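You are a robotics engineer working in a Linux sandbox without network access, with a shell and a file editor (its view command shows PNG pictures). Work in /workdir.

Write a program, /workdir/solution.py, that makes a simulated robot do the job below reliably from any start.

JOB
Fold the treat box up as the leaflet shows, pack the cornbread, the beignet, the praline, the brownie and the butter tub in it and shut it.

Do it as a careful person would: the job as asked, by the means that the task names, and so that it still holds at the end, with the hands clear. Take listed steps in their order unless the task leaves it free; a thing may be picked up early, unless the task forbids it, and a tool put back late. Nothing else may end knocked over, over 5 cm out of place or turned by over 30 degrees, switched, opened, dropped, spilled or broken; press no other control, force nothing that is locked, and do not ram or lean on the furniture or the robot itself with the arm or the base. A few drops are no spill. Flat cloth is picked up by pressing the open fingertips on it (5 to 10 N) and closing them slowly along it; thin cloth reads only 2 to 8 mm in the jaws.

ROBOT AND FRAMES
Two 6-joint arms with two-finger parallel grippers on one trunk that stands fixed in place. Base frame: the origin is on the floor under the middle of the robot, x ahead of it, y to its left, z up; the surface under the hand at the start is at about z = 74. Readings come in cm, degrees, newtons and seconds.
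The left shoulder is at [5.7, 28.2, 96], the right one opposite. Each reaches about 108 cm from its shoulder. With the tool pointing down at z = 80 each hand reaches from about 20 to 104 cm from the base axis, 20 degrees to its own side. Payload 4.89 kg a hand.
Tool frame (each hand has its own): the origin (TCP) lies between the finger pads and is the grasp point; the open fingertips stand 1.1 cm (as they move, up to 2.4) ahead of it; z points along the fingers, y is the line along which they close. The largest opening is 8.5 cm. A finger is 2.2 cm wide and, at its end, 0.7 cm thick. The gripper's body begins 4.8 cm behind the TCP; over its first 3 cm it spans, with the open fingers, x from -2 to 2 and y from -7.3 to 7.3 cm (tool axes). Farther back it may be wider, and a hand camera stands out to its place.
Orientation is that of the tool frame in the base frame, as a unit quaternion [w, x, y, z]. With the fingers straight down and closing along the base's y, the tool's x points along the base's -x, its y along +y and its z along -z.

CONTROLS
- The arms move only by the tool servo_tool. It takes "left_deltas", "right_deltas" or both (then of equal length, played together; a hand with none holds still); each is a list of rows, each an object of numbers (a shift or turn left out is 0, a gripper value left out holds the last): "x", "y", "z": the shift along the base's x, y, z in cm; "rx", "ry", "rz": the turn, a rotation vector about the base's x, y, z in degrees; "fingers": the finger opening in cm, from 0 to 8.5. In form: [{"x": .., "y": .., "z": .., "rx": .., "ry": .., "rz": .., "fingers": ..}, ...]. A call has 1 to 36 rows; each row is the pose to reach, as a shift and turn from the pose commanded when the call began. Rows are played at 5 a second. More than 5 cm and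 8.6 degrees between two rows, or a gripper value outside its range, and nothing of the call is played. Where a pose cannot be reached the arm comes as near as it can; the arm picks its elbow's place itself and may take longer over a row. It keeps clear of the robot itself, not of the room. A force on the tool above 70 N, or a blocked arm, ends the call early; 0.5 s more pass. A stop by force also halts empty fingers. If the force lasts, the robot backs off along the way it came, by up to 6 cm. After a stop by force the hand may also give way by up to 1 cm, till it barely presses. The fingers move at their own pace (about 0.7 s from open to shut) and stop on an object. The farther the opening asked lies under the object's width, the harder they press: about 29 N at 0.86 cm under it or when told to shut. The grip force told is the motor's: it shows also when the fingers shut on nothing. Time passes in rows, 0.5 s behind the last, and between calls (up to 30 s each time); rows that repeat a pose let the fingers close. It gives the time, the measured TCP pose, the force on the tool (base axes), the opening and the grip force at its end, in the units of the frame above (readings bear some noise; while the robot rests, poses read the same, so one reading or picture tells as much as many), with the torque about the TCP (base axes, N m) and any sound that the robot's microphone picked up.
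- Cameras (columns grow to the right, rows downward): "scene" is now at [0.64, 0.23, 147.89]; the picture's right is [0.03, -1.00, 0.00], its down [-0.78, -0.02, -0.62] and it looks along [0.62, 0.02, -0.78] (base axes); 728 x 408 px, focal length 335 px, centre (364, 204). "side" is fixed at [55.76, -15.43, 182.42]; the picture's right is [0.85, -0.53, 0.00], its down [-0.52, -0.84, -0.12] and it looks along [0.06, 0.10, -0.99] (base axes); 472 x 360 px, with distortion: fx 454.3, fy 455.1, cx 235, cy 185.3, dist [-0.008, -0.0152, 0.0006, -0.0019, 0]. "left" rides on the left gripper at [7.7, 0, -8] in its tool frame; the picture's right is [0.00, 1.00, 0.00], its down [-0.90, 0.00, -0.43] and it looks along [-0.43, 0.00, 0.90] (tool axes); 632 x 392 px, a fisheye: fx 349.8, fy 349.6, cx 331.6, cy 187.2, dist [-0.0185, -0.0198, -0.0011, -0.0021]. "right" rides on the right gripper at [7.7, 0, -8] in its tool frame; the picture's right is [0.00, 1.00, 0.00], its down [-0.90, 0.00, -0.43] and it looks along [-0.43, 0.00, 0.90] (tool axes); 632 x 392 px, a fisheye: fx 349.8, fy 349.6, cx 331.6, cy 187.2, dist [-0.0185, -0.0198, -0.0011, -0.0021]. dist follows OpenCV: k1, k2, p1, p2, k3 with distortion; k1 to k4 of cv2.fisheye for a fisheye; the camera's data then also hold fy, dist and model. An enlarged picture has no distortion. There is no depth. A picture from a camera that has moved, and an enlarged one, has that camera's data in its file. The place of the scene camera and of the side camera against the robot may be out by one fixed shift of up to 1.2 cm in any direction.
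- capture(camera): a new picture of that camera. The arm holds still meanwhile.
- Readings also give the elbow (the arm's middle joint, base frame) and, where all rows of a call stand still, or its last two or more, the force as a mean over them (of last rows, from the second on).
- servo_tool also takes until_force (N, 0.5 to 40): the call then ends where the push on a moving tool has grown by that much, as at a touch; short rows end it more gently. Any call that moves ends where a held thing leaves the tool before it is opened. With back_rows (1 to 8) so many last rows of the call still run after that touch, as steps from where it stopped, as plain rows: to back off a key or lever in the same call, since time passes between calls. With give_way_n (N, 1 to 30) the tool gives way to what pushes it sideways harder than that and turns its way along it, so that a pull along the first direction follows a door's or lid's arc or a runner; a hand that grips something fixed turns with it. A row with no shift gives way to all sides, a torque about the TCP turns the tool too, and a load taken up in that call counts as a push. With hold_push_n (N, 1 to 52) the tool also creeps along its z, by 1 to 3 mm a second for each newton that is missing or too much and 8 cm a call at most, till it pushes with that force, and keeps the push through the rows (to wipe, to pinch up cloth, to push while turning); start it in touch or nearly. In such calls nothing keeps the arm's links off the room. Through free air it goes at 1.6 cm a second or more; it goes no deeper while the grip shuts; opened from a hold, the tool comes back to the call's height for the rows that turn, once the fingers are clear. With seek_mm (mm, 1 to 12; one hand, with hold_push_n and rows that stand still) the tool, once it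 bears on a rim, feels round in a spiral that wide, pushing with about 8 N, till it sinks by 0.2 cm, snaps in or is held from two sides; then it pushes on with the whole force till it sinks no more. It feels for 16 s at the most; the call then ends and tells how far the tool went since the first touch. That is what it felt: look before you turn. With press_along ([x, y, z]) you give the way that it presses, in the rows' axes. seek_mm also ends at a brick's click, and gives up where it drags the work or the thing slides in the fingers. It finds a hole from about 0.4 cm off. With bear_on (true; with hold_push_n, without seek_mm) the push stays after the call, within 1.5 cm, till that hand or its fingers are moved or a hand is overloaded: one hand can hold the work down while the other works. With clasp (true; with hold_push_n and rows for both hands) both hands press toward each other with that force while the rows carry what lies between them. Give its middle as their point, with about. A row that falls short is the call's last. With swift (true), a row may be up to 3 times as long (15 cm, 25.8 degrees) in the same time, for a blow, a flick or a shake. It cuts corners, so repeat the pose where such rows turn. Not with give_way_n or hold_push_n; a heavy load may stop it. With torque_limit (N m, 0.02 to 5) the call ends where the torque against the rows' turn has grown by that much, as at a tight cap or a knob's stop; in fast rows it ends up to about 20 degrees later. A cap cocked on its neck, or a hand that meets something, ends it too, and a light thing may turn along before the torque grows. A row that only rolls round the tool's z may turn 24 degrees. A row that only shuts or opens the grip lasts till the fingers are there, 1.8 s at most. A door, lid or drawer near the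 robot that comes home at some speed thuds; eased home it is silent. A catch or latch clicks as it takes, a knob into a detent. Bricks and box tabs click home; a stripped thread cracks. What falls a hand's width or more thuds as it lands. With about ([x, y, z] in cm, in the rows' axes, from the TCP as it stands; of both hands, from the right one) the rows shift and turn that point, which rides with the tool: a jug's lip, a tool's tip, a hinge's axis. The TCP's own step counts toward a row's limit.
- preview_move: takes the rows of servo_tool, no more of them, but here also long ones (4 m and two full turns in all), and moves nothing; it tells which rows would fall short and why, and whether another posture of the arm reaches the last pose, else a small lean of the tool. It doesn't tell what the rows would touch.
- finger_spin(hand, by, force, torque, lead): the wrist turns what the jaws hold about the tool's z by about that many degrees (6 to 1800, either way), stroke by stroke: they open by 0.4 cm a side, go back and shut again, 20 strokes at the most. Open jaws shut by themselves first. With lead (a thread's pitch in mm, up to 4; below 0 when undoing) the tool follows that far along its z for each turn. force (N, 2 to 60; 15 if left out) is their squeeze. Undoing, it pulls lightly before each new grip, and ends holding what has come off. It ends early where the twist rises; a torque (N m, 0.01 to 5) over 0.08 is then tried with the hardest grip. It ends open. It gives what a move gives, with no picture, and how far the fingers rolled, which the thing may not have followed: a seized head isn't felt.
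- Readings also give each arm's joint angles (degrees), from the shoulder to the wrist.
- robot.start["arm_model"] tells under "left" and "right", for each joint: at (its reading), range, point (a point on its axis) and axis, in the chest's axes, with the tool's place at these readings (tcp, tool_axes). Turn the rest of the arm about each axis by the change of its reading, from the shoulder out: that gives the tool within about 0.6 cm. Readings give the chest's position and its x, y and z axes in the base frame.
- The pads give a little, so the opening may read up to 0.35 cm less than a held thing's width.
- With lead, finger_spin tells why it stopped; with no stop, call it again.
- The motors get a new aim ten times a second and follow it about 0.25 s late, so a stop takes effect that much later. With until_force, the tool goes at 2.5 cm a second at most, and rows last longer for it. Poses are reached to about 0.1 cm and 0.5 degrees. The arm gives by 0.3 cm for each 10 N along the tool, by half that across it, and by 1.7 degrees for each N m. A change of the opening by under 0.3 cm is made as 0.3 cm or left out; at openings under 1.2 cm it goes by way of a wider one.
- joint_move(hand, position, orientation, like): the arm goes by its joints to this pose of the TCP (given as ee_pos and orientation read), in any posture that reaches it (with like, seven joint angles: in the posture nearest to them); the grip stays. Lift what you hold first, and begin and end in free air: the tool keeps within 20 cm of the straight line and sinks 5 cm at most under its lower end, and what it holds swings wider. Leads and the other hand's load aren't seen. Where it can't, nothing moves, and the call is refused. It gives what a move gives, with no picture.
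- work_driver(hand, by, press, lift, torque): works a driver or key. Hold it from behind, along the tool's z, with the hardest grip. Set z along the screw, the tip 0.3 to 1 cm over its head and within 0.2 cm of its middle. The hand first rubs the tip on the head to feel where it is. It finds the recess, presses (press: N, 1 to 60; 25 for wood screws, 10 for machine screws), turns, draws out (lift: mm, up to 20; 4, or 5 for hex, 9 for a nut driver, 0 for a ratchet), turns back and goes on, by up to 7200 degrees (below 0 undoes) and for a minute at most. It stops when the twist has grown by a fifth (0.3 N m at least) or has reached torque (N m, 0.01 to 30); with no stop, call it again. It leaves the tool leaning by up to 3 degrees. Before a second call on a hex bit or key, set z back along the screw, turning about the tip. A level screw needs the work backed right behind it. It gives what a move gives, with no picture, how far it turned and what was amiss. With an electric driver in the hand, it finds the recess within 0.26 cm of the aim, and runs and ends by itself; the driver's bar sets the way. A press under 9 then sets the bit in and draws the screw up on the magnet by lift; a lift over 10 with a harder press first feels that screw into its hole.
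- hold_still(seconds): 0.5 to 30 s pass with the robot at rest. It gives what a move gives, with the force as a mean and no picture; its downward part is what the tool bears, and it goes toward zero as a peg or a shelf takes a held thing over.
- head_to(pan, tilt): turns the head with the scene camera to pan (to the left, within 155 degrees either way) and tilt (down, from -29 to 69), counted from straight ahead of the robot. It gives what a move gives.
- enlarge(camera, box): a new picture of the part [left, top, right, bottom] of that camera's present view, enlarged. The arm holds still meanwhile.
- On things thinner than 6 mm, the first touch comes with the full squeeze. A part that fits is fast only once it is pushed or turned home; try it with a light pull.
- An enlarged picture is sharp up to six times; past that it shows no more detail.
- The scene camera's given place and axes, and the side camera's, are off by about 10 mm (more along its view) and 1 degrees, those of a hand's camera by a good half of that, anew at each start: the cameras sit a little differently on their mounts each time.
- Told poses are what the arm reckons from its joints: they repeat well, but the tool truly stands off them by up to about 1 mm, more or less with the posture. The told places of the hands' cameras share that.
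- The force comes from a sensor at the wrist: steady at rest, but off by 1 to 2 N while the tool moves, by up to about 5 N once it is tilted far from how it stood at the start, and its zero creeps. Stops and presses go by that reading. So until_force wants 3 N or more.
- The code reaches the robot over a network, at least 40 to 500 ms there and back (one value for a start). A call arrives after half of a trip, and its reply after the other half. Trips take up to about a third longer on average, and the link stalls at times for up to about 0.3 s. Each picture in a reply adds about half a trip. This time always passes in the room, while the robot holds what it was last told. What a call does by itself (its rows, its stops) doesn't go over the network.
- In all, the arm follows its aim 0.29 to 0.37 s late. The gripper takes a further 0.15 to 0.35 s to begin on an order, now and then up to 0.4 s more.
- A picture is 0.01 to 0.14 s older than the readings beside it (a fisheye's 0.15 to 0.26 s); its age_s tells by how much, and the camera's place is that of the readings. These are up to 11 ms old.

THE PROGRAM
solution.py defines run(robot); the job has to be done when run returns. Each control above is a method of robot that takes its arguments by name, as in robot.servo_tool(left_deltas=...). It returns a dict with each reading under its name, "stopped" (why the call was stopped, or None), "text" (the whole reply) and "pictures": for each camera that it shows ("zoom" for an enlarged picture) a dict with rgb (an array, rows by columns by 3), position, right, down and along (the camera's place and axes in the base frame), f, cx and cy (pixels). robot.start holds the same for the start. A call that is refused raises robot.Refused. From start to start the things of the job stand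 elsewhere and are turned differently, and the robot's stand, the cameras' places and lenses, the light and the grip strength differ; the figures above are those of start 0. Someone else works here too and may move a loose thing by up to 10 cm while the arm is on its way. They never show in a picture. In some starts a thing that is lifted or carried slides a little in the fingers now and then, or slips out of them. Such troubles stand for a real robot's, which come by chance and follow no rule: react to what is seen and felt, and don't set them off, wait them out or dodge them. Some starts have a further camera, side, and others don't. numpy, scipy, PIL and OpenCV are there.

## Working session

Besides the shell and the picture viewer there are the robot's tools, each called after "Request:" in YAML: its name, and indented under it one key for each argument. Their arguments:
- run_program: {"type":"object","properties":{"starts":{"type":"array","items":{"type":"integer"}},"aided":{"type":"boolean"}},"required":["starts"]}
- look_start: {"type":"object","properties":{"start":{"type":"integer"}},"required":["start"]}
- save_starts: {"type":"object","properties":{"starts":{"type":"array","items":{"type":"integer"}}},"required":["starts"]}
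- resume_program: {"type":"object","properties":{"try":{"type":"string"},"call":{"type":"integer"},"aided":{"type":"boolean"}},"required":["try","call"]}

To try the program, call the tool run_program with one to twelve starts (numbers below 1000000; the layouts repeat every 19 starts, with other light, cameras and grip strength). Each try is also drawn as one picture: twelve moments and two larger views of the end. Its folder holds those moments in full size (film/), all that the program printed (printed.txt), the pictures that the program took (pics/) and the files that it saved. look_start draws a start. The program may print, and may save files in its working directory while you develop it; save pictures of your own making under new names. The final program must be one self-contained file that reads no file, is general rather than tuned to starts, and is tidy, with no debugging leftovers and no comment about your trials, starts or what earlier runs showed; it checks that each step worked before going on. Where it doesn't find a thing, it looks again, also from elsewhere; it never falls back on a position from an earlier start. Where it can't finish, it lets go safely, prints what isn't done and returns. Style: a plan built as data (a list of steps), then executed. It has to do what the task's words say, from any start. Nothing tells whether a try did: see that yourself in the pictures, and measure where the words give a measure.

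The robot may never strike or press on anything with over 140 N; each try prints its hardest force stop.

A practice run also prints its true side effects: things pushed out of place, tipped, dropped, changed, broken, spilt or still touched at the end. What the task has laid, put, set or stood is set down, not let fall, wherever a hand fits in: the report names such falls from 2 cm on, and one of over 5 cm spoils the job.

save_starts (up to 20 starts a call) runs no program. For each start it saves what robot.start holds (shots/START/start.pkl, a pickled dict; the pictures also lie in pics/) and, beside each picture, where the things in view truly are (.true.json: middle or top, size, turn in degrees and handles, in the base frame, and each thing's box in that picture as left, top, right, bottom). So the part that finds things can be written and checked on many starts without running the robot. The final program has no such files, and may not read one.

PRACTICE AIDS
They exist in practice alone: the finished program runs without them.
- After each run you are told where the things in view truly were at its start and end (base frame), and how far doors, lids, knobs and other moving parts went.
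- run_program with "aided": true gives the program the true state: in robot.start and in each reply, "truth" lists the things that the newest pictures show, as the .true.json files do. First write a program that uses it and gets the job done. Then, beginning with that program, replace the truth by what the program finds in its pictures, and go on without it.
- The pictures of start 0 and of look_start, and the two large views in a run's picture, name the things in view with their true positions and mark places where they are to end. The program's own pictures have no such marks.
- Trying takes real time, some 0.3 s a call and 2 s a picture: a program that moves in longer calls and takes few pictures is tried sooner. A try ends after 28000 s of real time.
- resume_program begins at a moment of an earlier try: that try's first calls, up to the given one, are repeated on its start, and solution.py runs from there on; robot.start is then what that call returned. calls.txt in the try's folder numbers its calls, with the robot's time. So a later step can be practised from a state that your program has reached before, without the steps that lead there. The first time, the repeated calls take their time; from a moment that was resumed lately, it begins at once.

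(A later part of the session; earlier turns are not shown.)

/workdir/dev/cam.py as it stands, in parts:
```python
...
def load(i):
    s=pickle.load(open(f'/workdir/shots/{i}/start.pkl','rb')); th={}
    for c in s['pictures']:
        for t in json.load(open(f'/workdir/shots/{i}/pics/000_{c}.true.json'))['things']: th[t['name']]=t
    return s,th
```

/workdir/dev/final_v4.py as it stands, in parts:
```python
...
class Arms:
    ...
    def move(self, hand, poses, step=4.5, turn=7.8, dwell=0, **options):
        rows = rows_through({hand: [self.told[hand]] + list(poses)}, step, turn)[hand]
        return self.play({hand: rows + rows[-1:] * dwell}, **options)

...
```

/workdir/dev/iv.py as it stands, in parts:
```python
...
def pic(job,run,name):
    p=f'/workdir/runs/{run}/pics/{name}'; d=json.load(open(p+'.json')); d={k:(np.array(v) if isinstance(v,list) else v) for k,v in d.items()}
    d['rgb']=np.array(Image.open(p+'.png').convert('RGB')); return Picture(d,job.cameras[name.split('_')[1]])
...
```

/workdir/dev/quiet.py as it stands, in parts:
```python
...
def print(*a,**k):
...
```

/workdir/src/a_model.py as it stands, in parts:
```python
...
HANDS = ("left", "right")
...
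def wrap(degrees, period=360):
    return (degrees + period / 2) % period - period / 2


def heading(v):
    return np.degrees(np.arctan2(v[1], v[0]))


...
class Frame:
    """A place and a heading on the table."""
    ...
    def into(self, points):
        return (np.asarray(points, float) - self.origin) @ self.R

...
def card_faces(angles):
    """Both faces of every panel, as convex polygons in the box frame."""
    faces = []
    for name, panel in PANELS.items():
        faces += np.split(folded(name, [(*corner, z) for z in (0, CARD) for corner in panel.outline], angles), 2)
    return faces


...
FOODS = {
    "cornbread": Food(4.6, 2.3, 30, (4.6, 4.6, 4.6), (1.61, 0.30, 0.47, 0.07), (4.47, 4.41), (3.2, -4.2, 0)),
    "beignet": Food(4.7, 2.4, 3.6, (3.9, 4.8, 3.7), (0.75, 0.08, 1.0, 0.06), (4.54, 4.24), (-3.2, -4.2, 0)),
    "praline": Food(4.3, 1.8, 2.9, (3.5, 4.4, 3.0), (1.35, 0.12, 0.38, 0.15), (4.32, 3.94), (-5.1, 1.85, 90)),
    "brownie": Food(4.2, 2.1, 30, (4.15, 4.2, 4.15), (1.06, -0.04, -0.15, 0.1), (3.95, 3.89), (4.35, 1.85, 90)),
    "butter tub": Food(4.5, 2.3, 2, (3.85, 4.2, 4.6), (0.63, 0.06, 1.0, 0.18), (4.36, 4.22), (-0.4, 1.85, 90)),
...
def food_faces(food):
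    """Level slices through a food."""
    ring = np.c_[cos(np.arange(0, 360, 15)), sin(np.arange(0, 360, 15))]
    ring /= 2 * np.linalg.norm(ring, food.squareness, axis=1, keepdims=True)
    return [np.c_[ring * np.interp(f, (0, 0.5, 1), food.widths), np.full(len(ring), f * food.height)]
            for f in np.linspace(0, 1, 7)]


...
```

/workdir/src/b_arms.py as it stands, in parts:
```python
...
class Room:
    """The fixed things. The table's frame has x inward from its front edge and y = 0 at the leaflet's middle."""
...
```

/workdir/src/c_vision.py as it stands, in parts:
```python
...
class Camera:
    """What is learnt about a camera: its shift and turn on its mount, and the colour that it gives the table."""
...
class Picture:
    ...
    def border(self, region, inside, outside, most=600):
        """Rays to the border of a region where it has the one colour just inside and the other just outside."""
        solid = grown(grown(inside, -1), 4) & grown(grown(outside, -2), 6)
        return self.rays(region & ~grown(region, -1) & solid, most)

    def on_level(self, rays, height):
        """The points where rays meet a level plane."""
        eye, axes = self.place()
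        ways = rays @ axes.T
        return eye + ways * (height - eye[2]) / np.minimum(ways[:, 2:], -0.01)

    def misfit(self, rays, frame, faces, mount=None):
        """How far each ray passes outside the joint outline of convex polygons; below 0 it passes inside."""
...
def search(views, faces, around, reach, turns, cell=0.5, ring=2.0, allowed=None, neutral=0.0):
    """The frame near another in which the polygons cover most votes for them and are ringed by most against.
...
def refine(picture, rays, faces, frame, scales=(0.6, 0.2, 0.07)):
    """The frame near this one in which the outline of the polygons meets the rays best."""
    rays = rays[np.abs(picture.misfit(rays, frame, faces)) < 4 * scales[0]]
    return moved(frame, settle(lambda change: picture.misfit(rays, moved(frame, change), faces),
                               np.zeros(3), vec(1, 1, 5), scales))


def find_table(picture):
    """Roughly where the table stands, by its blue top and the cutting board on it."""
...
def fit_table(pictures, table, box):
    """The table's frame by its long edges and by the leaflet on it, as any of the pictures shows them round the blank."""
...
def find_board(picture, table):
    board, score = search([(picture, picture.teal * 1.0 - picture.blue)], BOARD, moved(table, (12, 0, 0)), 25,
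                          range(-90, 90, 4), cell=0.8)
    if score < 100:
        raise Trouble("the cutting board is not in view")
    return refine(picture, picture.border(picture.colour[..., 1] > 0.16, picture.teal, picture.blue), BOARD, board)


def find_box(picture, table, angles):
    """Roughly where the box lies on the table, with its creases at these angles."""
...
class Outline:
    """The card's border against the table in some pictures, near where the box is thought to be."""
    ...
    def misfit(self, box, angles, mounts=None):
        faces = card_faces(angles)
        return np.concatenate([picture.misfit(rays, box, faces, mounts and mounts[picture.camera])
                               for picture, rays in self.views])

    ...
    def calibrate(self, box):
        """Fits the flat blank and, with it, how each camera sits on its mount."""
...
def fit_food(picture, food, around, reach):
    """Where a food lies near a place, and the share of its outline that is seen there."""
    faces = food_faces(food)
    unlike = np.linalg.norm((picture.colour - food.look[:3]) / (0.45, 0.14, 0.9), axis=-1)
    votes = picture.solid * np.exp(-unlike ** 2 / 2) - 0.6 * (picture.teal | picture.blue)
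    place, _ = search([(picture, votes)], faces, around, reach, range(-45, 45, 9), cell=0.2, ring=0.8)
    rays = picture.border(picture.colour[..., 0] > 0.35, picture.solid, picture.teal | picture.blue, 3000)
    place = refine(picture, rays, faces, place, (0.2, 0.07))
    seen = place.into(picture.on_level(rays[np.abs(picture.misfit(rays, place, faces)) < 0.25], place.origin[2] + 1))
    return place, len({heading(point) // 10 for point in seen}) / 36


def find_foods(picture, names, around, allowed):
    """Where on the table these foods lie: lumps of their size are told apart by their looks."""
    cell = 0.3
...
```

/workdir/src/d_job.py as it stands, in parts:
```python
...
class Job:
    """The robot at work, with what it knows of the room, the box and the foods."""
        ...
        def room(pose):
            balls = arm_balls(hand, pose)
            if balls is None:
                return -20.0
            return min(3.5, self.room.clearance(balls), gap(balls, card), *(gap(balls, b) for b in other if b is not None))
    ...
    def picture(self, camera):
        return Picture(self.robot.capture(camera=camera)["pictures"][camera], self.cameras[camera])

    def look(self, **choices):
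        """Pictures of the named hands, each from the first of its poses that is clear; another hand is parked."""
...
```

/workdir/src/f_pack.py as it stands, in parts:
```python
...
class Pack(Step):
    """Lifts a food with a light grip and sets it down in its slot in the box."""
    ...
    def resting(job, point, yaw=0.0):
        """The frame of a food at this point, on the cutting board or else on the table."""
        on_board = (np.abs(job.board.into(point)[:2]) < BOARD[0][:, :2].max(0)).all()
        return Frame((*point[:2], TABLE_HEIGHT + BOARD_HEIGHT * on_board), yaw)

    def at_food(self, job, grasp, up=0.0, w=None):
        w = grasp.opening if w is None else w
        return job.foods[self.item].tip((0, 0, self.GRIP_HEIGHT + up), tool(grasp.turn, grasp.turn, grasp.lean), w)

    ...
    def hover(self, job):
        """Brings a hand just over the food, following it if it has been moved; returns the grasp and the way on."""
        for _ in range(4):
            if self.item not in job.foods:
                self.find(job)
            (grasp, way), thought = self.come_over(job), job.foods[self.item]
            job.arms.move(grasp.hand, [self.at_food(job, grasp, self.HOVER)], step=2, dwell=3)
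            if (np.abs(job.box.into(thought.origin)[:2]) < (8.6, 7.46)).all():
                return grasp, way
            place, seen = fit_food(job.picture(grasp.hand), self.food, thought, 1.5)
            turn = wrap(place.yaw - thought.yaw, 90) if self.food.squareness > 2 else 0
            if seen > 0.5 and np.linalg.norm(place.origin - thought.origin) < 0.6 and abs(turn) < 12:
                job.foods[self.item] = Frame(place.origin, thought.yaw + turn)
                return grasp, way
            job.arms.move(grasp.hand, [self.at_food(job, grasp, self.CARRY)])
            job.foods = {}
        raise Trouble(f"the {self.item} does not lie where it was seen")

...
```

```bash
cd /workdir/runs/101_start222/pics; ls *.png | tail -42 | tr '\n' ' '; python3 -c "
from PIL import Image
import glob
n=sorted(glob.glob('*.png'))[-9:]
print(n)
o=Image.new('RGB',(1264,784))
for i,f in enumerate(n[-4:]): o.paste(Image.open(f).convert('RGB'),(632*(i%2),392*(i//2)))
o.save('/tmp/a.png')"; sed -n 1,150p /workdir/src/c_vision.py
```

```text
399_left.png 400_right.png 405_left.png 406_right.png 415_left.png 416_right.png 419_left.png 422_right.png 426_left.png 429_right.png 433_left.png 437_right.png 441_left.png 444_right.png 449_left.png 452_left.png 455_right.png 460_left.png 463_right.png 467_left.png 470_right.png 474_left.png 477_right.png 483_left.png 486_left.png 489_right.png 493_left.png 496_right.png 500_left.png 503_right.png 508_left.png 511_right.png 516_left.png 519_left.png 522_right.png 526_left.png 529_right.png 534_left.png 537_right.png 541_left.png 544_right.png 549_left.png ['519_left.png', '522_right.png', '526_left.png', '529_right.png', '534_left.png', '537_right.png', '541_left.png', '544_right.png', '549_left.png']


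# ---------------------------------------------------------------- seeing

COLOUR_AXES = vec((1, 0, -1), (-0.5, 1, -0.5), (1 / 3, 1 / 3, 1 / 3)).T.astype(np.float32)
LOOK_SPREAD = vec(0.15, 0.06, 0.25, 0.07)


def grown(mask, pixels):
    """A mask widened by so many pixels, or narrowed if they are below 0."""
    disc = cv2.getStructuringElement(cv2.MORPH_ELLIPSE, (2 * abs(pixels) + 1,) * 2)
    return (cv2.dilate if pixels > 0 else cv2.erode)(mask.astype(np.uint8), disc) > 0


class Camera:
    """What is learnt about a camera: its shift and turn on its mount, and the colour that it gives the table."""

    def __init__(self, shift_doubt, turn_doubt):
        self.doubt = np.repeat([shift_doubt, turn_doubt], 3)
        self.mount = np.zeros(6)
        self.table_colour = None


class Picture:
    """A picture whose colours are told as warmth, greenness and lightness beyond those of the blue table."""

    def __init__(self, data, camera):
        self.data, self.camera = data, camera
        self.focal, self.centre = vec(data["f"], data.get("fy", data["f"])), vec(data["cx"], data["cy"])
        colour = np.log(cv2.GaussianBlur(data["rgb"].astype(np.float32), (0, 0), 0.8) + 4) @ COLOUR_AXES
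        if camera.table_colour is None:
            blueness = cv2.blur(-colour[..., 0] - 3 * colour[..., 1], (9, 9))
            camera.table_colour = np.median(colour[blueness > np.percentile(blueness, 97) - 0.15], axis=0)
        self.colour = colour - camera.table_colour
        warm, green = self.colour[..., 0], self.colour[..., 1]
        self.warm = warm > 0.5
        self.blue = (warm < 0.3) & (green < 0.08)
        self.teal = (warm < 0.35) & (green > 0.18)
        self.solid = (warm > 0.35) & (self.colour[..., 2] > -0.9)
        self.card = (warm > 0.76) & (warm < 1.25) & (green > 0.02) & (green < 0.22)

    def place(self, mount=None):
        """Where the camera truly was, and its axes."""
        mount = self.camera.mount if mount is None else mount
        axes = np.column_stack([self.data[name] for name in ("right", "down", "along")])
        return self.data["position"] + axes @ mount[:3], axes @ turned(mount[3:])

    def stretch(self, angle):
        """How far from the centre the lens puts a ray, in focal lengths for each radian that it is off the axis."""
        if self.data.get("model") == "fisheye":
            return np.polyval([*self.data["dist"][::-1], 1], angle ** 2)
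        return np.tan(angle) / angle

    def sample(self, values, points):
        """The values of a map over the picture at a grid of points in the room; 0 where these are out of view."""
        eye, axes = self.place()
        local = (points - eye) @ axes
        aside = np.linalg.norm(local[..., :2], axis=-1, keepdims=True) + 1e-9
        angle = np.minimum(np.arctan2(aside, local[..., 2:]), 1.2)
        pixels = self.centre + self.focal * local[..., :2] / aside * angle * self.stretch(angle)
        return cv2.remap(values.astype(np.float32), pixels.astype(np.float32), None, cv2.INTER_LINEAR)

    def rays(self, mask, most):
        """Directions, in the camera's axes, of the pixels of a mask."""
        pixels = np.argwhere(mask)[:, ::-1]
        offsets = (pixels[::len(pixels) // most + 1] - self.centre) / self.focal
        aside = np.linalg.norm(offsets, axis=1, keepdims=True) + 1e-9
        angle = np.arctan(aside)
        for _ in range(12):
            angle = (angle + aside / self.stretch(angle)) / 2
        return np.c_[offsets / aside * np.sin(angle), np.cos(angle)]

    def border(self, region, inside, outside, most=600):
        """Rays to the border of a region where it has the one colour just inside and the other just outside."""
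        solid = grown(grown(inside, -1), 4) & grown(grown(outside, -2), 6)
        return self.rays(region & ~grown(region, -1) & solid, most)

    def on_level(self, rays, height):
        """The points where rays meet a level plane."""
        eye, axes = self.place()
        ways = rays @ axes.T
        return eye + ways * (height - eye[2]) / np.minimum(ways[:, 2:], -0.01)

    def misfit(self, rays, frame, faces, mount=None):
        """How far each ray passes outside the joint outline of convex polygons; below 0 it passes inside."""
        eye, axes = self.place(mount)
        eye, counts = frame.into(eye), [len(face) for face in faces]
        spokes = np.vstack(faces) - eye
        firsts = np.cumsum([0] + counts[:-1])
        following = np.arange(1, len(spokes) + 1)
        following[firsts + counts - 1] = firsts
        normals = np.cross(spokes, spokes[following])
        inward = np.sum(normals * np.repeat(np.add.reduceat(spokes, firsts), counts, axis=0), axis=1)
        normals /= (np.linalg.norm(normals, axis=1) * np.where(inward > 0, -1, 1))[:, None]
        beyond = np.maximum.reduceat(normals @ (rays @ axes.T @ frame.R).T, firsts)
        return beyond.min(0) * np.linalg.norm(spokes.mean(0))


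def grid(frame, reach, cell):
    """A square grid of points round a frame's origin: its columns go along x, its rows along y."""
    steps = np.arange(-round(reach / cell), round(reach / cell) + 1) * cell
    return frame.out(np.stack(np.meshgrid(steps, steps, [0]), -1)[:, :, 0])


def search(views, faces, around, reach, turns, cell=0.5, ring=2.0, allowed=None, neutral=0.0):
    """The frame near another in which the polygons cover most votes for them and are ringed by most against.

    Each view is a picture and a map of votes over it. With several, the polygons have to lie flat on the table.
    """
    eye = around.into(views[0][0].place()[0])

    def shadow(face, turn):
        rays = face @ turned(turn * Z).T - eye
        return (eye - rays * eye[2] / rays[:, 2:])[:, :2]

    half = int((max(np.abs(shadow(face, turn)).max() for face in faces for turn in turns) + ring) / cell) + 1
    points = grid(around, reach + half * cell, cell)
    seen = np.max([picture.sample(votes, points) for picture, votes in views], axis=0) - neutral
    if allowed is not None:
        seen *= allowed(points)
    found = []
    for turn in turns:
        shape = np.zeros((2 * half + 1,) * 2, np.uint8)
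        for face in faces:
            cv2.fillConvexPoly(shape, np.round(shadow(face, turn) / cell + half).astype(np.int32), 1)
        scores = cv2.matchTemplate(seen, np.float32(2.0 * shape - grown(shape, round(ring / cell))), cv2.TM_CCORR)
        _, score, _, (column, row) = cv2.minMaxLoc(scores)
        found.append((score * cell ** 2, turn, row + half, column + half))
    score, turn, row, column = max(found)
    return Frame(points[row, column], around.yaw + turn), score


def settle(misfit, start, spread, scales=(0.6, 0.2, 0.07)):
    """The values, within about their spread of the start, that leave the least misfit; stray points count little."""
    change = np.zeros(len(start))
    for scale in scales:
        change = least_squares(lambda c: np.r_[misfit(start + c * spread), 0.1 * c], change, loss="cauchy",
                               f_scale=scale, ftol=1e-3, max_nfev=15).x
    return start + change * spread


def refine(picture, rays, faces, frame, scales=(0.6, 0.2, 0.07)):
    """The frame near this one in which the outline of the polygons meets the rays best."""
    rays = rays[np.abs(picture.misfit(rays, frame, faces)) < 4 * scales[0]]
    return moved(frame, settle(lambda change: picture.misfit(rays, moved(frame, change), faces),
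                               np.zeros(3), vec(1, 1, 5), scales))


def find_table(picture):
    """Roughly where the table stands, by its blue top and the cutting board on it."""
```

View /tmp/a.png

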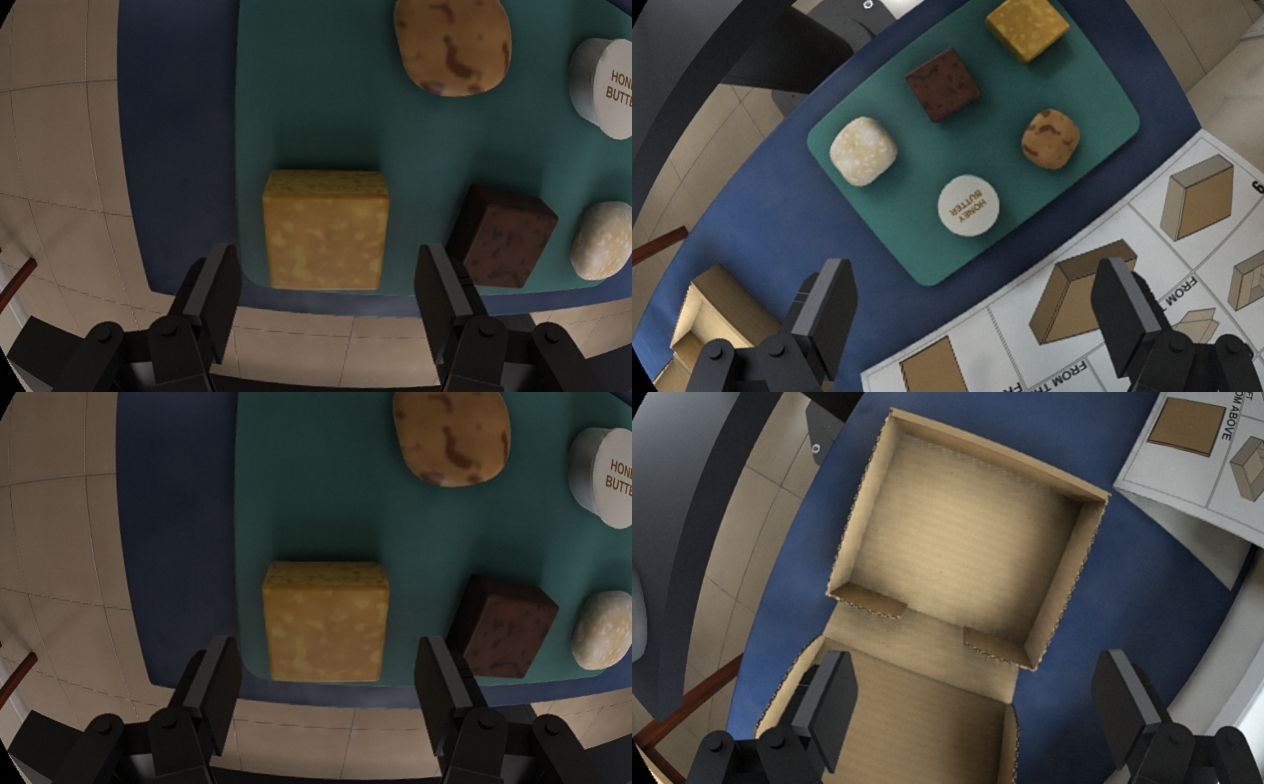

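```bash
cd /workdir; cat > dev/cal.py <<'EOF'
exec(open('/workdir/dev/iv.py').read())
def calibrated(run):
    class R: start={h+k:v for h in HANDS for k,v in (('_ee_pos',[50,0,100]),('_orientation',[0,0,1,0]),('_grip_width',8))}
    job=Job(R)
    names=sorted(os.path.basename(f)[:-4] for f in glob.glob(f'/workdir/runs/{run}/pics/*.png') if '000_' not in f)
    scene=pic(job,run,names[0]); pictures=[pic(job,run,n) for n in names[1:9]]
    job.room=Room(find_table(scene)); job.box=find_box(scene,job.room.table,{})
    first=pictures[0]
    box,_=search([(first,first.card*1.0-first.blue)],card_faces({}),job.box,8,range(-8,9,2))
    box=refine(first,first.border(first.warm,first.card,first.blue),card_faces({}),box)
    o=Outline(pictures+[scene],job.room.table,box,{}); job.box=o.calibrate(box)
    job.room=Room(fit_table(pictures+[scene],job.room.table,job.box)); job.board=find_board(scene,job.room.table)
    return job,names
EOF
cat > /tmp/t1.py <<'EOF'
__name__='x'; exec(open('/workdir/dev/cal.py').read())
run='101_start222'; job,names=calibrated(run)
print({k:(c.table_colour.round(2),c.mount.round(2)) for k,c in job.cameras.items()})
p=pic(job,run,'541_left'); f=FOODS['cornbread']
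l=find_foods(p,list(FOODS),job.board,lambda q:np.ones(q.shape[:2]))
th,s=fit_food(p,f,Pack.resting(job,l['cornbread']),1); print(th.origin,th.yaw,s)
p=pic(job,run,'544_right'); pl,s=fit_food(p,f,th,1.5); print(pl.origin,pl.yaw,s)
for xy in ((330,140),(330,160),(252,230),(400,230),(410,190),(330,292),(330,230),(330,180),(180,150),(330,305),(510,250),(470,220),(510,175)): print(xy,p.colour[xy[1],xy[0]].round(2),p.data['rgb'][xy[1],xy[0]])
m=np.dstack([p.solid,p.teal,p.blue])*255
Image.fromarray(np.hstack([p.data['rgb'],m.astype(np.uint8)])).save('/tmp/a.png')
EOF
python3 /tmp/t1.py
```

```text
{'scene': (array([-0.59, -0.05,  3.95], dtype=float32), array([-0.72,  1.31,  3.33, -0.12,  0.48,  0.17])), 'left': (array([-0.57, -0.04,  3.78], dtype=float32), array([-0.65,  0.04,  0.07,  0.42,  0.21, -0.13])), 'right': (array([-0.6 , -0.07,  4.41], dtype=float32), array([0.12, 0.02, 0.04, 0.21, 0.35, 0.12]))}
[31.97 27.52 74.8 ] 5.082229661149005 0.7222222222222222
[32.01 27.14 74.8 ] 16.409054755743316 0.3333333333333333
(330, 140) [ 0.28  0.33 -0.84] [23 38 34]
(330, 160) [ 0.33  0.35 -1.19] [16 26 22]
(252, 230) [ 0.43  0.19 -0.49] [40 49 48]
(400, 230) [ 0.37  0.19 -0.46] [40 52 52]
(410, 190) [ 0.27  0.26 -0.42] [39 57 55]
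(330, 292) [ 0.47  0.09 -0.17] [62 68 72]
(330, 230) [ 1.44  0.19 -0.13] [103  75  41]
(330, 180) [ 1.56  0.33 -0.59] [63 50 21]
(180, 150) [ 0.26  0.01 -0.8 ] [28 32 41]
(330, 305) [ 0.45  0.02 -0.28] [54 56 63]
(510, 250) [ 1.12 -0.02 -0.69] [51 36 29]
(470, 220) [ 0.97 -0.01 -1.87] [12  8  7]
(510, 175) [ 0.21  0.33 -0.89] [22 37 34]
```

View /tmp/a.png

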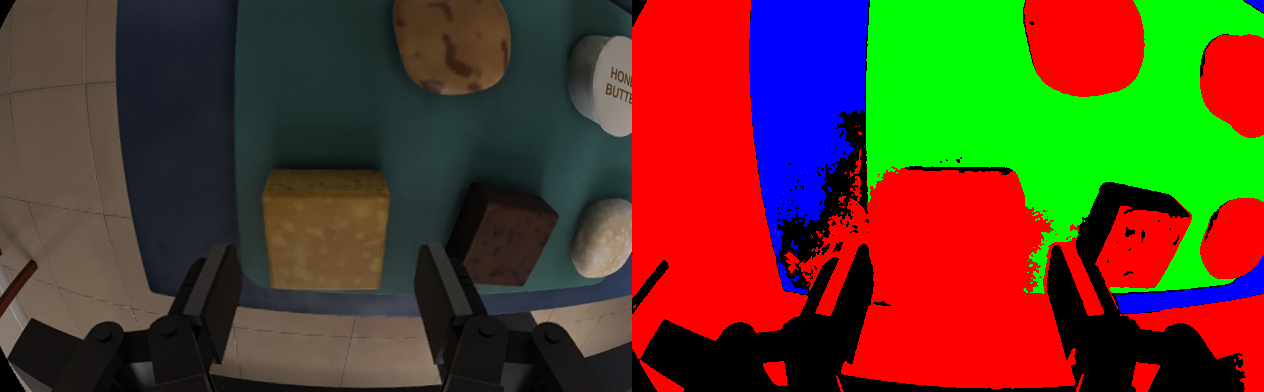

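```bash
cd /workdir; ls shots | tr '\n' ' '; ls shots/0; python3 -c "
import json,glob
f=glob.glob('shots/0/**/*true.json',recursive=True)[0]; d=json.load(open(f)); print(f,str(d)[:700])"; ls -d runs/09[56]* runs/10* | tr '\n' ' '
```

```text
0 1 10 11 12 13 14 15 16 17 18 19 2 20 21 22 23 24 25 26 27 28 29 3 30 31 32 33 34 35 36 37 38 4 5 6 7 8 9 pics
start.pkl
shots/0/pics/000_side.true.json {'time_s': 0.0, 'things': [{'name': 'treat box', 'centre': [77.2, -12.7, 74.1], 'size': [17.2, 14.9, 0.2], 'yaw': -167.0, 'tilt': 0, 'foot_top_z': [74.0, 74.2], 'box': [258, 137, 352, 231]}, {'name': 'cornbread', 'centre': [38.9, 13.5, 75.9], 'size': [4.6, 4.6, 2.3], 'yaw': -42.0, 'tilt': 0, 'foot_top_z': [74.8, 77.1], 'box': [97, 163, 122, 185]}, {'name': 'treat box inside', 'top': [77.3, -12.8, 74.2], 'size': [14.6, 11.6], 'yaw': -167.0}, {'name': 'beignet', 'centre': [50.0, 1.9, 76.0], 'size': [4.7, 4.5, 2.4], 'yaw': -43.0, 'tilt': 0, 'foot_top_z': [74.8, 77.2], 'box': [164, 180, 186, 200]}, {'name': 'praline', 'centre': [47.6, 16.3, 75.7], 'size': [4.3, 4.1, 1.8], 'yaw': -26.0, 'tilt': 0
runs/095_start190 runs/095_start192 runs/095_start197 runs/095_start198 runs/095_start200 runs/095_start204 runs/096_start191 runs/096_start193 runs/096_start194 runs/096_start195 runs/096_start196 runs/096_start199 runs/096_start201 runs/100_start202 runs/100_start203 runs/100_start205 runs/100_start206 runs/100_start207 runs/100_start208 runs/100_start210 runs/100_start211 runs/101_start212 runs/101_start213 runs/101_start214 runs/101_start215 runs/101_start216 runs/101_start217 runs/101_start218 runs/101_start219 runs/101_start220 runs/101_start222 
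```

Request:
save_starts:
  starts: [202,203,205,206,207,208,210,211,212,213,214,215,216,217,218,219,220,222]

```text
shots/202: start.pkl, pics/000_scene.true.json, pics/000_right.true.json, pics/000_left.true.json, pics/000_side.true.json
shots/203: start.pkl, pics/000_scene.true.json, pics/000_right.true.json, pics/000_left.true.json, pics/000_side.true.json
shots/205: start.pkl, pics/000_scene.true.json, pics/000_right.true.json, pics/000_left.true.json, pics/000_side.true.json
shots/206: start.pkl, pics/000_scene.true.json, pics/000_right.true.json, pics/000_left.true.json, pics/000_side.true.json
shots/207: start.pkl, pics/000_scene.true.json, pics/000_right.true.json, pics/000_left.true.json, pics/000_side.true.json
shots/208: start.pkl, pics/000_scene.true.json, pics/000_right.true.json, pics/000_left.true.json, pics/000_side.true.json
shots/210: start.pkl, pics/000_scene.true.json, pics/000_right.true.json, pics/000_left.true.json, pics/000_side.true.json
shots/211: start.pkl, pics/000_scene.true.json, pics/000_right.true.json, pics/000_left.true.json, pics/000_side.true.json
shots/212: start.pkl, pics/000_scene.true.json, pics/000_right.true.json, pics/000_left.true.json, pics/000_side.true.json
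shots/213: start.pkl, pics/000_scene.true.json, pics/000_right.true.json, pics/000_left.true.json, pics/000_side.true.json
shots/214: start.pkl, pics/000_scene.true.json, pics/000_right.true.json, pics/000_left.true.json, pics/000_side.true.json
shots/215: start.pkl, pics/000_scene.true.json, pics/000_right.true.json, pics/000_left.true.json, pics/000_side.true.json
shots/216: start.pkl, pics/000_scene.true.json, pics/000_right.true.json, pics/000_left.true.json, pics/000_side.true.json
shots/217: start.pkl, pics/000_scene.true.json, pics/000_right.true.json, pics/000_left.true.json, pics/000_side.true.json
shots/218: start.pkl, pics/000_scene.true.json, pics/000_right.true.json, pics/000_left.true.json, pics/000_side.true.json
shots/219: start.pkl, pics/000_scene.true.json, pics/000_right.true.json, pics/000_left.true.json, pics/000_side.true.json
shots/220: start.pkl, pics/000_scene.true.json, pics/000_right.true.json, pics/000_left.true.json, pics/000_side.true.json
shots/222: start.pkl, pics/000_scene.true.json, pics/000_right.true.json, pics/000_left.true.json, pics/000_side.true.json
```

```bash
cd /workdir; cat > /tmp/mkset.py <<'EOF'
__name__='x'; exec(open('/workdir/dev/cal.py').read())
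SET=[]
for d in sorted(glob.glob('/workdir/runs/10[01]*')+glob.glob('/workdir/runs/09[56]*'))[int(sys.argv[1])::2]:
    run=os.path.basename(d); n=int(run.split('start')[1]); 
    sh=n if os.path.isdir(f'/workdir/shots/{n}') else n%19
    truth={}
    for f in glob.glob(f'/workdir/shots/{sh}/pics/*true.json'):
        for t in json.load(open(f))['things']:
            if t['name'] in FOODS: truth[t['name']]=(t['centre'][0],t['centre'][1],t['yaw'])
    job,names=calibrated(run); cams={k:(c.mount,c.table_colour) for k,c in job.cameras.items()}
    prev=None; cnt=0
    for name in names[60:]:
        j=json.load(open(f'{d}/pics/{name}.json')); pos=np.array(j['position']); al=np.array(j['along']); dn=np.array(j['down'])
        zt=0.90*al-0.43*dn; xt=-0.43*al-0.90*dn; tcp=pos-7.7*xt+8*zt
        for k,t in truth.items():
            if np.linalg.norm(tcp[:2]-t[:2])<1.8 and tcp[2]<82:
                SET.append((run,prev,name,k,t,cams,(job.board.origin,job.board.yaw),sh==n)); cnt+=1
        if name.endswith('left') and tcp[2]>85: prev=name
    print(run,cnt,len(truth),flush=True)
pickle.dump(SET,open(f'/tmp/set{sys.argv[1]}.pkl','wb'))
EOF
python3 /tmp/mkset.py 0 > /tmp/s0.txt 2>&1 & python3 /tmp/mkset.py 1 > /tmp/s1.txt 2>&1; wait; cat /tmp/s0.txt /tmp/s1.txt | tr '\n' ';'
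```

```text
095_start190 5 5;095_start197 5 5;095_start200 5 5;096_start191 0 5;096_start194 5 5;096_start196 5 5;096_start201 5 5;100_start203 5 5;100_start206 6 5;100_start208 6 5;100_start211 5 5;101_start213 5 5;101_start215 5 5;101_start217 6 5;101_start219 5 5;101_start222 16 5;095_start192 5 5;095_start198 5 5;095_start204 6 5;096_start193 5 5;096_start195 5 5;096_start199 5 5;100_start202 6 5;100_start205 5 5;100_start207 5 5;100_start210 5 5;101_start212 5 5;101_start214 6 5;101_start216 6 5;101_start218 8 5;101_start220 5 5;
```

```bash
cd /workdir; cat > /tmp/ev.py <<'EOF'
__name__='x'; exec(open('/workdir/dev/cal.py').read())
SET=pickle.load(open('/tmp/set0.pkl','rb'))+pickle.load(open('/tmp/set1.pkl','rb'))
seen=set(); S=[]
for s in SET:
    if (s[0],s[3]) not in seen or s[0][-3:]=='218': seen.add((s[0],s[3])); S.append(s)
class J: pass
def load(s,name):
    job=J(); job.cameras={}
    for k,(m,c) in s[5].items(): job.cameras[k]=Camera(1,1); job.cameras[k].mount=m; job.cameras[k].table_colour=c
    return pic(job,s[0],name)
def variant(frac,cap):
    def fit(picture, food, around, reach):
        faces = food_faces(food); warmth=picture.colour[...,0]
        thr=max(0.35,0.35+frac*(food.look[0]-0.63)) 
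        inside=(warmth>thr)&((picture.colour[...,2]>-0.9)|(thr>0.62)); outside=picture.teal|picture.blue|(warmth<min(thr,cap))&(picture.colour[...,2]>-0.9)
        unlike = np.linalg.norm((picture.colour - food.look[:3]) / (0.45, 0.14, 0.9), axis=-1)
        votes = inside * np.exp(-unlike ** 2 / 2) - 0.6 * outside
        place, _ = search([(picture, votes)], faces, around, reach, range(-45, 45, 9), cell=0.2, ring=0.8)
        rays = picture.border(warmth > thr, inside, outside, 3000)
        place = refine(picture, rays, faces, place, (0.2, 0.07))
        seen = place.into(picture.on_level(rays[np.abs(picture.misfit(rays, place, faces)) < 0.25], place.origin[2] + 1))
        return place, len({heading(point) // 10 for point in seen}) / 36
    return fit
def score(fits,S,show=0.3):
    E={k:{} for k in fits}; rng=np.random.default_rng(0)
    for s in S:
        p=load(s,s[2]); t=s[4]; f=FOODS[s[3]]; around=Frame((*(t[:2]+rng.normal(0,0.15,2)),74.8),t[2]+rng.normal(0,3)); line=[]; bad=False
        for k,fit in fits.items():
            pl,sn=fit(p,f,around,1.5); e=pl.origin[:2]-t[:2]; tu=wrap(pl.yaw-t[2],90) if f.squareness>2 else 0
            E[k].setdefault(s[3],[]).append((np.linalg.norm(e),sn,abs(tu))); line.append(f"{k}:{e[0]:+.2f},{e[1]:+.2f} t{tu:+.0f} s{sn:.2f}")
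            bad|=np.linalg.norm(e)>show or sn<0.58
        if bad: print(s[0][-3:],s[2],s[3][:4],*line,sep=' | ')
    for k in fits: print(k,{n[:4]:(round(float(np.mean(np.array(v)[:,0])),2),round(float(np.max(np.array(v)[:,0])),2),round(float(np.min(np.array(v)[:,1])),2),round(float(np.mean(np.array(v)[:,1])),2)) for n,v in E[k].items()})
EOF
cat > /tmp/e1.py <<'EOF'
exec(open('/tmp/ev.py').read())
score({'old':fit_food,'A':variant(0.65,0.55),'B':variant(0.8,1)},S)
EOF
time python3 /tmp/e1.py
```

```text
194 | 420_right | corn | old:-0.47,+0.05 t-1 s0.97 | A:-0.54,+0.04 t-1 s1.00 | B:-0.57,+0.01 t-0 s0.97
201 | 483_right | pral | old:+0.25,+0.25 t-3 s1.00 | A:+0.23,+0.17 t-8 s1.00 | B:+0.22,+0.17 t-9 s1.00
201 | 562_right | butt | old:-1.70,+0.85 t+0 s0.14 | A:-1.70,+0.85 t+0 s0.14 | B:-1.70,+0.85 t+0 s0.14
203 | 474_right | pral | old:+0.11,-0.26 t+4 s0.89 | A:+0.30,-0.21 t-7 s0.94 | B:+0.32,-0.21 t-8 s1.00
203 | 513_right | brow | old:+0.08,-0.36 t-0 s0.72 | A:+0.09,-0.13 t-1 s1.00 | B:+0.08,-0.12 t-0 s0.94
206 | 586_right | butt | old:+2.13,+1.82 t+0 s0.17 | A:-1.49,+1.01 t+0 s0.08 | B:-1.49,+1.01 t+0 s0.08
208 | 414_right | corn | old:-0.04,+0.30 t-0 s1.00 | A:+0.08,+0.35 t+0 s1.00 | B:+0.11,+0.37 t+0 s0.89
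208 | 525_right | pral | old:+0.06,+0.28 t+3 s1.00 | A:+0.14,+0.32 t+2 s0.97 | B:+0.18,+0.33 t+1 s0.89
208 | 566_right | brow | old:-0.13,+0.04 t-0 s0.86 | A:-0.12,+0.27 t+0 s1.00 | B:-0.13,+0.28 t+0 s1.00
211 | 550_right | brow | old:+0.03,+0.43 t+0 s0.72 | A:+0.01,+0.08 t-0 s0.83 | B:-0.01,+0.07 t-1 s0.83
213 | 416_right | corn | old:-0.22,-0.08 t-0 s0.97 | A:-0.30,-0.08 t-0 s1.00 | B:-0.33,-0.08 t-1 s0.92
215 | 510_right | brow | old:+0.02,-0.35 t-0 s0.81 | A:+0.05,-0.11 t-1 s1.00 | B:+0.06,-0.10 t-0 s0.86
217 | 555_right | butt | old:-1.31,+1.16 t+0 s0.28 | A:+1.55,+0.44 t+0 s0.00 | B:+1.55,+0.44 t+0 s0.00
219 | 463_right | corn | old:+0.22,-0.27 t-0 s1.00 | A:+0.12,-0.27 t-0 s0.97 | B:+0.09,-0.27 t-1 s0.86
219 | 490_right | beig | old:+0.33,-0.25 t+4 s0.69 | A:+0.31,-0.23 t+2 s0.97 | B:+0.30,-0.24 t+2 s1.00
219 | 557_right | brow | old:-0.02,-0.35 t-1 s0.72 | A:+0.01,-0.09 t-0 s0.97 | B:+0.01,-0.07 t-0 s0.86
222 | 422_right | corn | old:-0.12,-0.76 t+4 s0.39 | A:-0.22,-0.12 t-1 s1.00 | B:-0.24,-0.10 t-1 s0.97
192 | 424_right | corn | old:+2.00,-1.64 t-16 s0.61 | A:+2.05,-2.32 t-2 s0.81 | B:+2.02,-2.22 t-1 s0.78
192 | 531_right | brow | old:+0.06,+0.33 t-0 s0.78 | A:+0.06,+0.09 t-0 s1.00 | B:+0.08,+0.06 t+0 s1.00
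198 | 481_right | beig | old:-0.06,+0.29 t+9 s0.94 | A:-0.09,+0.31 t+9 s0.92 | B:-0.09,+0.31 t+10 s0.92
204 | 547_left | brow | old:+1.16,+1.58 t-42 s0.08 | A:-2.35,+0.79 t+11 s0.25 | B:-2.39,+0.78 t+10 s0.25
193 | 463_right | corn | old:+1.62,-2.15 t-2 s0.69 | A:+1.54,-1.33 t+5 s0.36 | B:+1.75,-2.81 t+6 s0.81
193 | 556_right | brow | old:-0.28,-0.15 t-1 s0.72 | A:-0.24,+0.06 t+0 s1.00 | B:-0.24,+0.07 t+0 s1.00
195 | 476_left | pral | old:-0.21,+0.24 t-1 s0.94 | A:-0.17,+0.18 t-6 s1.00 | B:-0.16,+0.16 t-8 s1.00
199 | 455_right | corn | old:+0.34,+0.14 t+1 s0.92 | A:+0.33,+0.01 t+0 s1.00 | B:+0.33,-0.01 t+1 s1.00
199 | 525_right | pral | old:+0.24,-0.06 t+11 s0.81 | A:+0.31,-0.10 t-4 s1.00 | B:+0.31,-0.10 t-7 s1.00
199 | 598_right | butt | old:+0.36,-0.09 t+0 s1.00 | A:+0.36,-0.09 t+0 s1.00 | B:+0.36,-0.09 t+0 s1.00
202 | 489_right | pral | old:+0.15,+0.14 t+4 s1.00 | A:+0.23,+0.18 t+2 s1.00 | B:+0.26,+0.19 t+0 s0.94
205 | 464_right | beig | old:+2.78,+0.61 t+2 s1.00 | A:+2.84,+0.59 t+1 s1.00 | B:+2.83,+0.59 t+1 s1.00
216 | 416_right | corn | old:-0.01,-0.32 t+0 s0.67 | A:-0.09,-0.29 t-0 s1.00 | B:-0.10,-0.30 t+0 s0.89
216 | 564_right | brow | old:-0.24,-0.30 t-0 s0.81 | A:-0.22,-0.11 t+0 s1.00 | B:-0.22,-0.10 t+0 s1.00
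218 | 492_right | pral | old:-0.34,-0.30 t-15 s0.64 | A:-0.08,-0.25 t-3 s1.00 | B:-0.05,-0.25 t-6 s1.00
218 | 499_right | pral | old:-0.33,-0.29 t-17 s0.64 | A:-0.07,-0.22 t-4 s1.00 | B:-0.06,-0.23 t-5 s1.00
218 | 507_right | pral | old:-0.32,-0.29 t-10 s0.67 | A:-0.07,-0.21 t-3 s1.00 | B:-0.04,-0.21 t-6 s1.00
220 | 420_right | corn | old:+0.36,-0.19 t+0 s0.97 | A:+0.26,-0.21 t+0 s0.92 | B:+0.24,-0.25 t+1 s0.83
220 | 445_right | beig | old:+0.37,-0.12 t+2 s0.97 | A:+0.36,-0.13 t+2 s1.00 | B:+0.35,-0.14 t+2 s1.00
220 | 506_right | brow | old:+0.02,-0.33 t+0 s0.75 | A:+0.02,-0.10 t+1 s1.00 | B:+0.01,-0.09 t+1 s0.97
old {'corn': (0.39, 2.7, 0.39, 0.92), 'beig': (0.29, 2.85, 0.69, 0.96), 'pral': (0.2, 0.45, 0.64, 0.9), 'brow': (0.27, 1.96, 0.08, 0.76), 'butt': (0.37, 2.8, 0.14, 0.89)}
A {'corn': (0.36, 3.1, 0.36, 0.96), 'beig': (0.3, 2.91, 0.89, 0.98), 'pral': (0.19, 0.36, 0.92, 0.99), 'brow': (0.25, 2.48, 0.25, 0.96), 'butt': (0.33, 1.9, 0.0, 0.89)}
B {'corn': (0.42, 3.31, 0.78, 0.92), 'beig': (0.3, 2.9, 0.89, 0.98), 'pral': (0.2, 0.38, 0.86, 0.96), 'brow': (0.25, 2.52, 0.25, 0.92), 'butt': (0.33, 1.9, 0.0, 0.89)}
real	0m17.582s
user	0m16.570s
sys	0m0.845s
```

```bash
cd /workdir; python3 - <<'EOF'
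def sub(f,a,b):
    s=open(f).read(); assert s.count(a)==1,(f,a,s.count(a)); open(f,'w').write(s.replace(a,b))
sub('src/c_vision.py','''    """Where a food lies near a place, and the share of its outline that is seen there."""
    faces = food_faces(food)
    unlike = np.linalg.norm((picture.colour - food.look[:3]) / (0.45, 0.14, 0.9), axis=-1)
    votes = picture.solid * np.exp(-unlike ** 2 / 2) - 0.6 * (picture.teal | picture.blue)
    place, _ = search([(picture, votes)], faces, around, reach, range(-45, 45, 9), cell=0.2, ring=0.8)
    rays = picture.border(picture.colour[..., 0] > 0.35, picture.solid, picture.teal | picture.blue, 3000)
''','''    """Where a food lies near a place, and the share of its outline that is seen there.

    The border is drawn as warm as the food allows, since a sheen makes the cutting board look warmer.
    """
    faces, warmth, least = food_faces(food), picture.colour[..., 0], 0.65 * food.look[0] - 0.06
    lit = picture.colour[..., 2] > -0.9
    inside = (warmth > least) & (lit | (warmth > 0.65))
    outside = picture.teal | picture.blue | lit & (warmth < min(least, 0.55))
    unlike = np.linalg.norm((picture.colour - food.look[:3]) / (0.45, 0.14, 0.9), axis=-1)
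    votes = inside * np.exp(-unlike ** 2 / 2) - 0.6 * outside
    place, _ = search([(picture, votes)], faces, around, reach, range(-45, 45, 9), cell=0.2, ring=0.8)
    rays = picture.border(warmth > least, inside, outside, 3000)
''')
sub('src/f_pack.py','''        """Brings a hand just over the food, following it if it has been moved; returns the grasp and the way on."""
        for _ in range(4):
''','''        """Brings a hand just over the food, following it if it has been moved; returns the grasp and the way on.

        The hand's close view refines the place. Where that is unclear, two looks from above that agree will do.
        """
        before = None
        for _ in range(4):
''')
sub('src/f_pack.py','''            if seen > 0.5 and np.linalg.norm(place.origin - thought.origin) < 0.6 and abs(turn) < 12:
                job.foods[self.item] = Frame(place.origin, thought.yaw + turn)
                return grasp, way
            job.arms.move(grasp.hand, [self.at_food(job, grasp, self.CARRY)])
            job.foods = {}
''','''            confirmed = seen > 0.6 and np.linalg.norm(place.origin - thought.origin) < 0.6 and abs(turn) < 12
            unmoved = before is not None and np.linalg.norm(before.origin - thought.origin) < 0.3
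            if confirmed or unmoved and seen > 0.8:
                job.foods[self.item] = Frame(place.origin, thought.yaw + turn)
            if confirmed or unmoved:
                return grasp, way
            job.arms.move(grasp.hand, [self.at_food(job, grasp, self.CARRY)])
            job.foods, before = {}, thought
''')
EOF
cat > /tmp/e2.py <<'EOF'
exec(open('/tmp/ev.py').read())
score({'new':fit_food},S,0.42)
old={}; exec(open('/workdir/dev/final_v4.py').read(),old)
E={}
for s in S:
    if s[3]!='cornbread': continue
    p=load(s,s[1]); board=Frame(*s[6]); l=find_foods(p,list(FOODS),board,lambda q:np.ones(q.shape[:2]))
    tr={t[3]:t[4] for t in SET if t[0]==s[0]}
    if len(l)<5: print(s[0],'found',list(l))
    for k,t in tr.items():
        if k in l:
            for nm,fit in (('old',old['fit_food']),('new',fit_food)):
                pl,sn=fit(p,FOODS[k],Frame((*l[k][:2],74.8),0),1); e=np.linalg.norm(pl.origin[:2]-t[:2]); tu=abs(wrap(pl.yaw-t[2],90)) if k!='butter tub' else 0
                if e<1.5: E.setdefault((k,nm),[]).append((e,tu))
                else: print(s[0],k,nm,round(e,1))
for k,v in sorted(E.items()): v=np.array(v); print(k,len(v),v.mean(0).round(2),v.max(0).round(2))
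EOF
time python3 /tmp/e2.py
```

```text
194 | 420_right | corn | new:-0.54,+0.04 t-1 s1.00
201 | 562_right | butt | new:-1.69,+0.85 t+0 s0.14
206 | 586_right | butt | new:-1.49,+1.01 t+0 s0.08
217 | 555_right | butt | new:+1.55,+0.44 t+0 s0.00
192 | 424_right | corn | new:+2.05,-2.32 t-2 s0.81
204 | 547_left | brow | new:-2.35,+0.79 t+11 s0.25
193 | 463_right | corn | new:+1.54,-1.33 t+5 s0.36
205 | 464_right | beig | new:+2.84,+0.59 t+1 s1.00
new {'corn': (0.36, 3.1, 0.36, 0.96), 'beig': (0.29, 2.91, 0.89, 0.98), 'pral': (0.19, 0.36, 0.92, 0.99), 'brow': (0.25, 2.48, 0.25, 0.96), 'butt': (0.33, 1.89, 0.0, 0.89)}
('beignet', 'new') 29 [0.13 3.73] [0.28 6.8 ]
('beignet', 'old') 29 [0.14 2.  ] [0.26 4.57]
('brownie', 'new') 29 [0.14 0.38] [0.29 3.27]
('brownie', 'old') 29 [0.14 0.3 ] [0.27 0.83]
('butter tub', 'new') 29 [0.15 0.  ] [0.25 0.  ]
('butter tub', 'old') 29 [0.15 0.  ] [0.25 0.  ]
('cornbread', 'new') 30 [0.16 0.28] [0.28 0.54]
('cornbread', 'old') 30 [0.18 0.54] [0.29 1.49]
('praline', 'new') 29 [0.18 6.28] [ 0.34 19.82]
('praline', 'old') 29 [0.14 2.49] [ 0.26 10.57]
real	0m17.189s
user	0m16.451s
sys	0m0.702s
```

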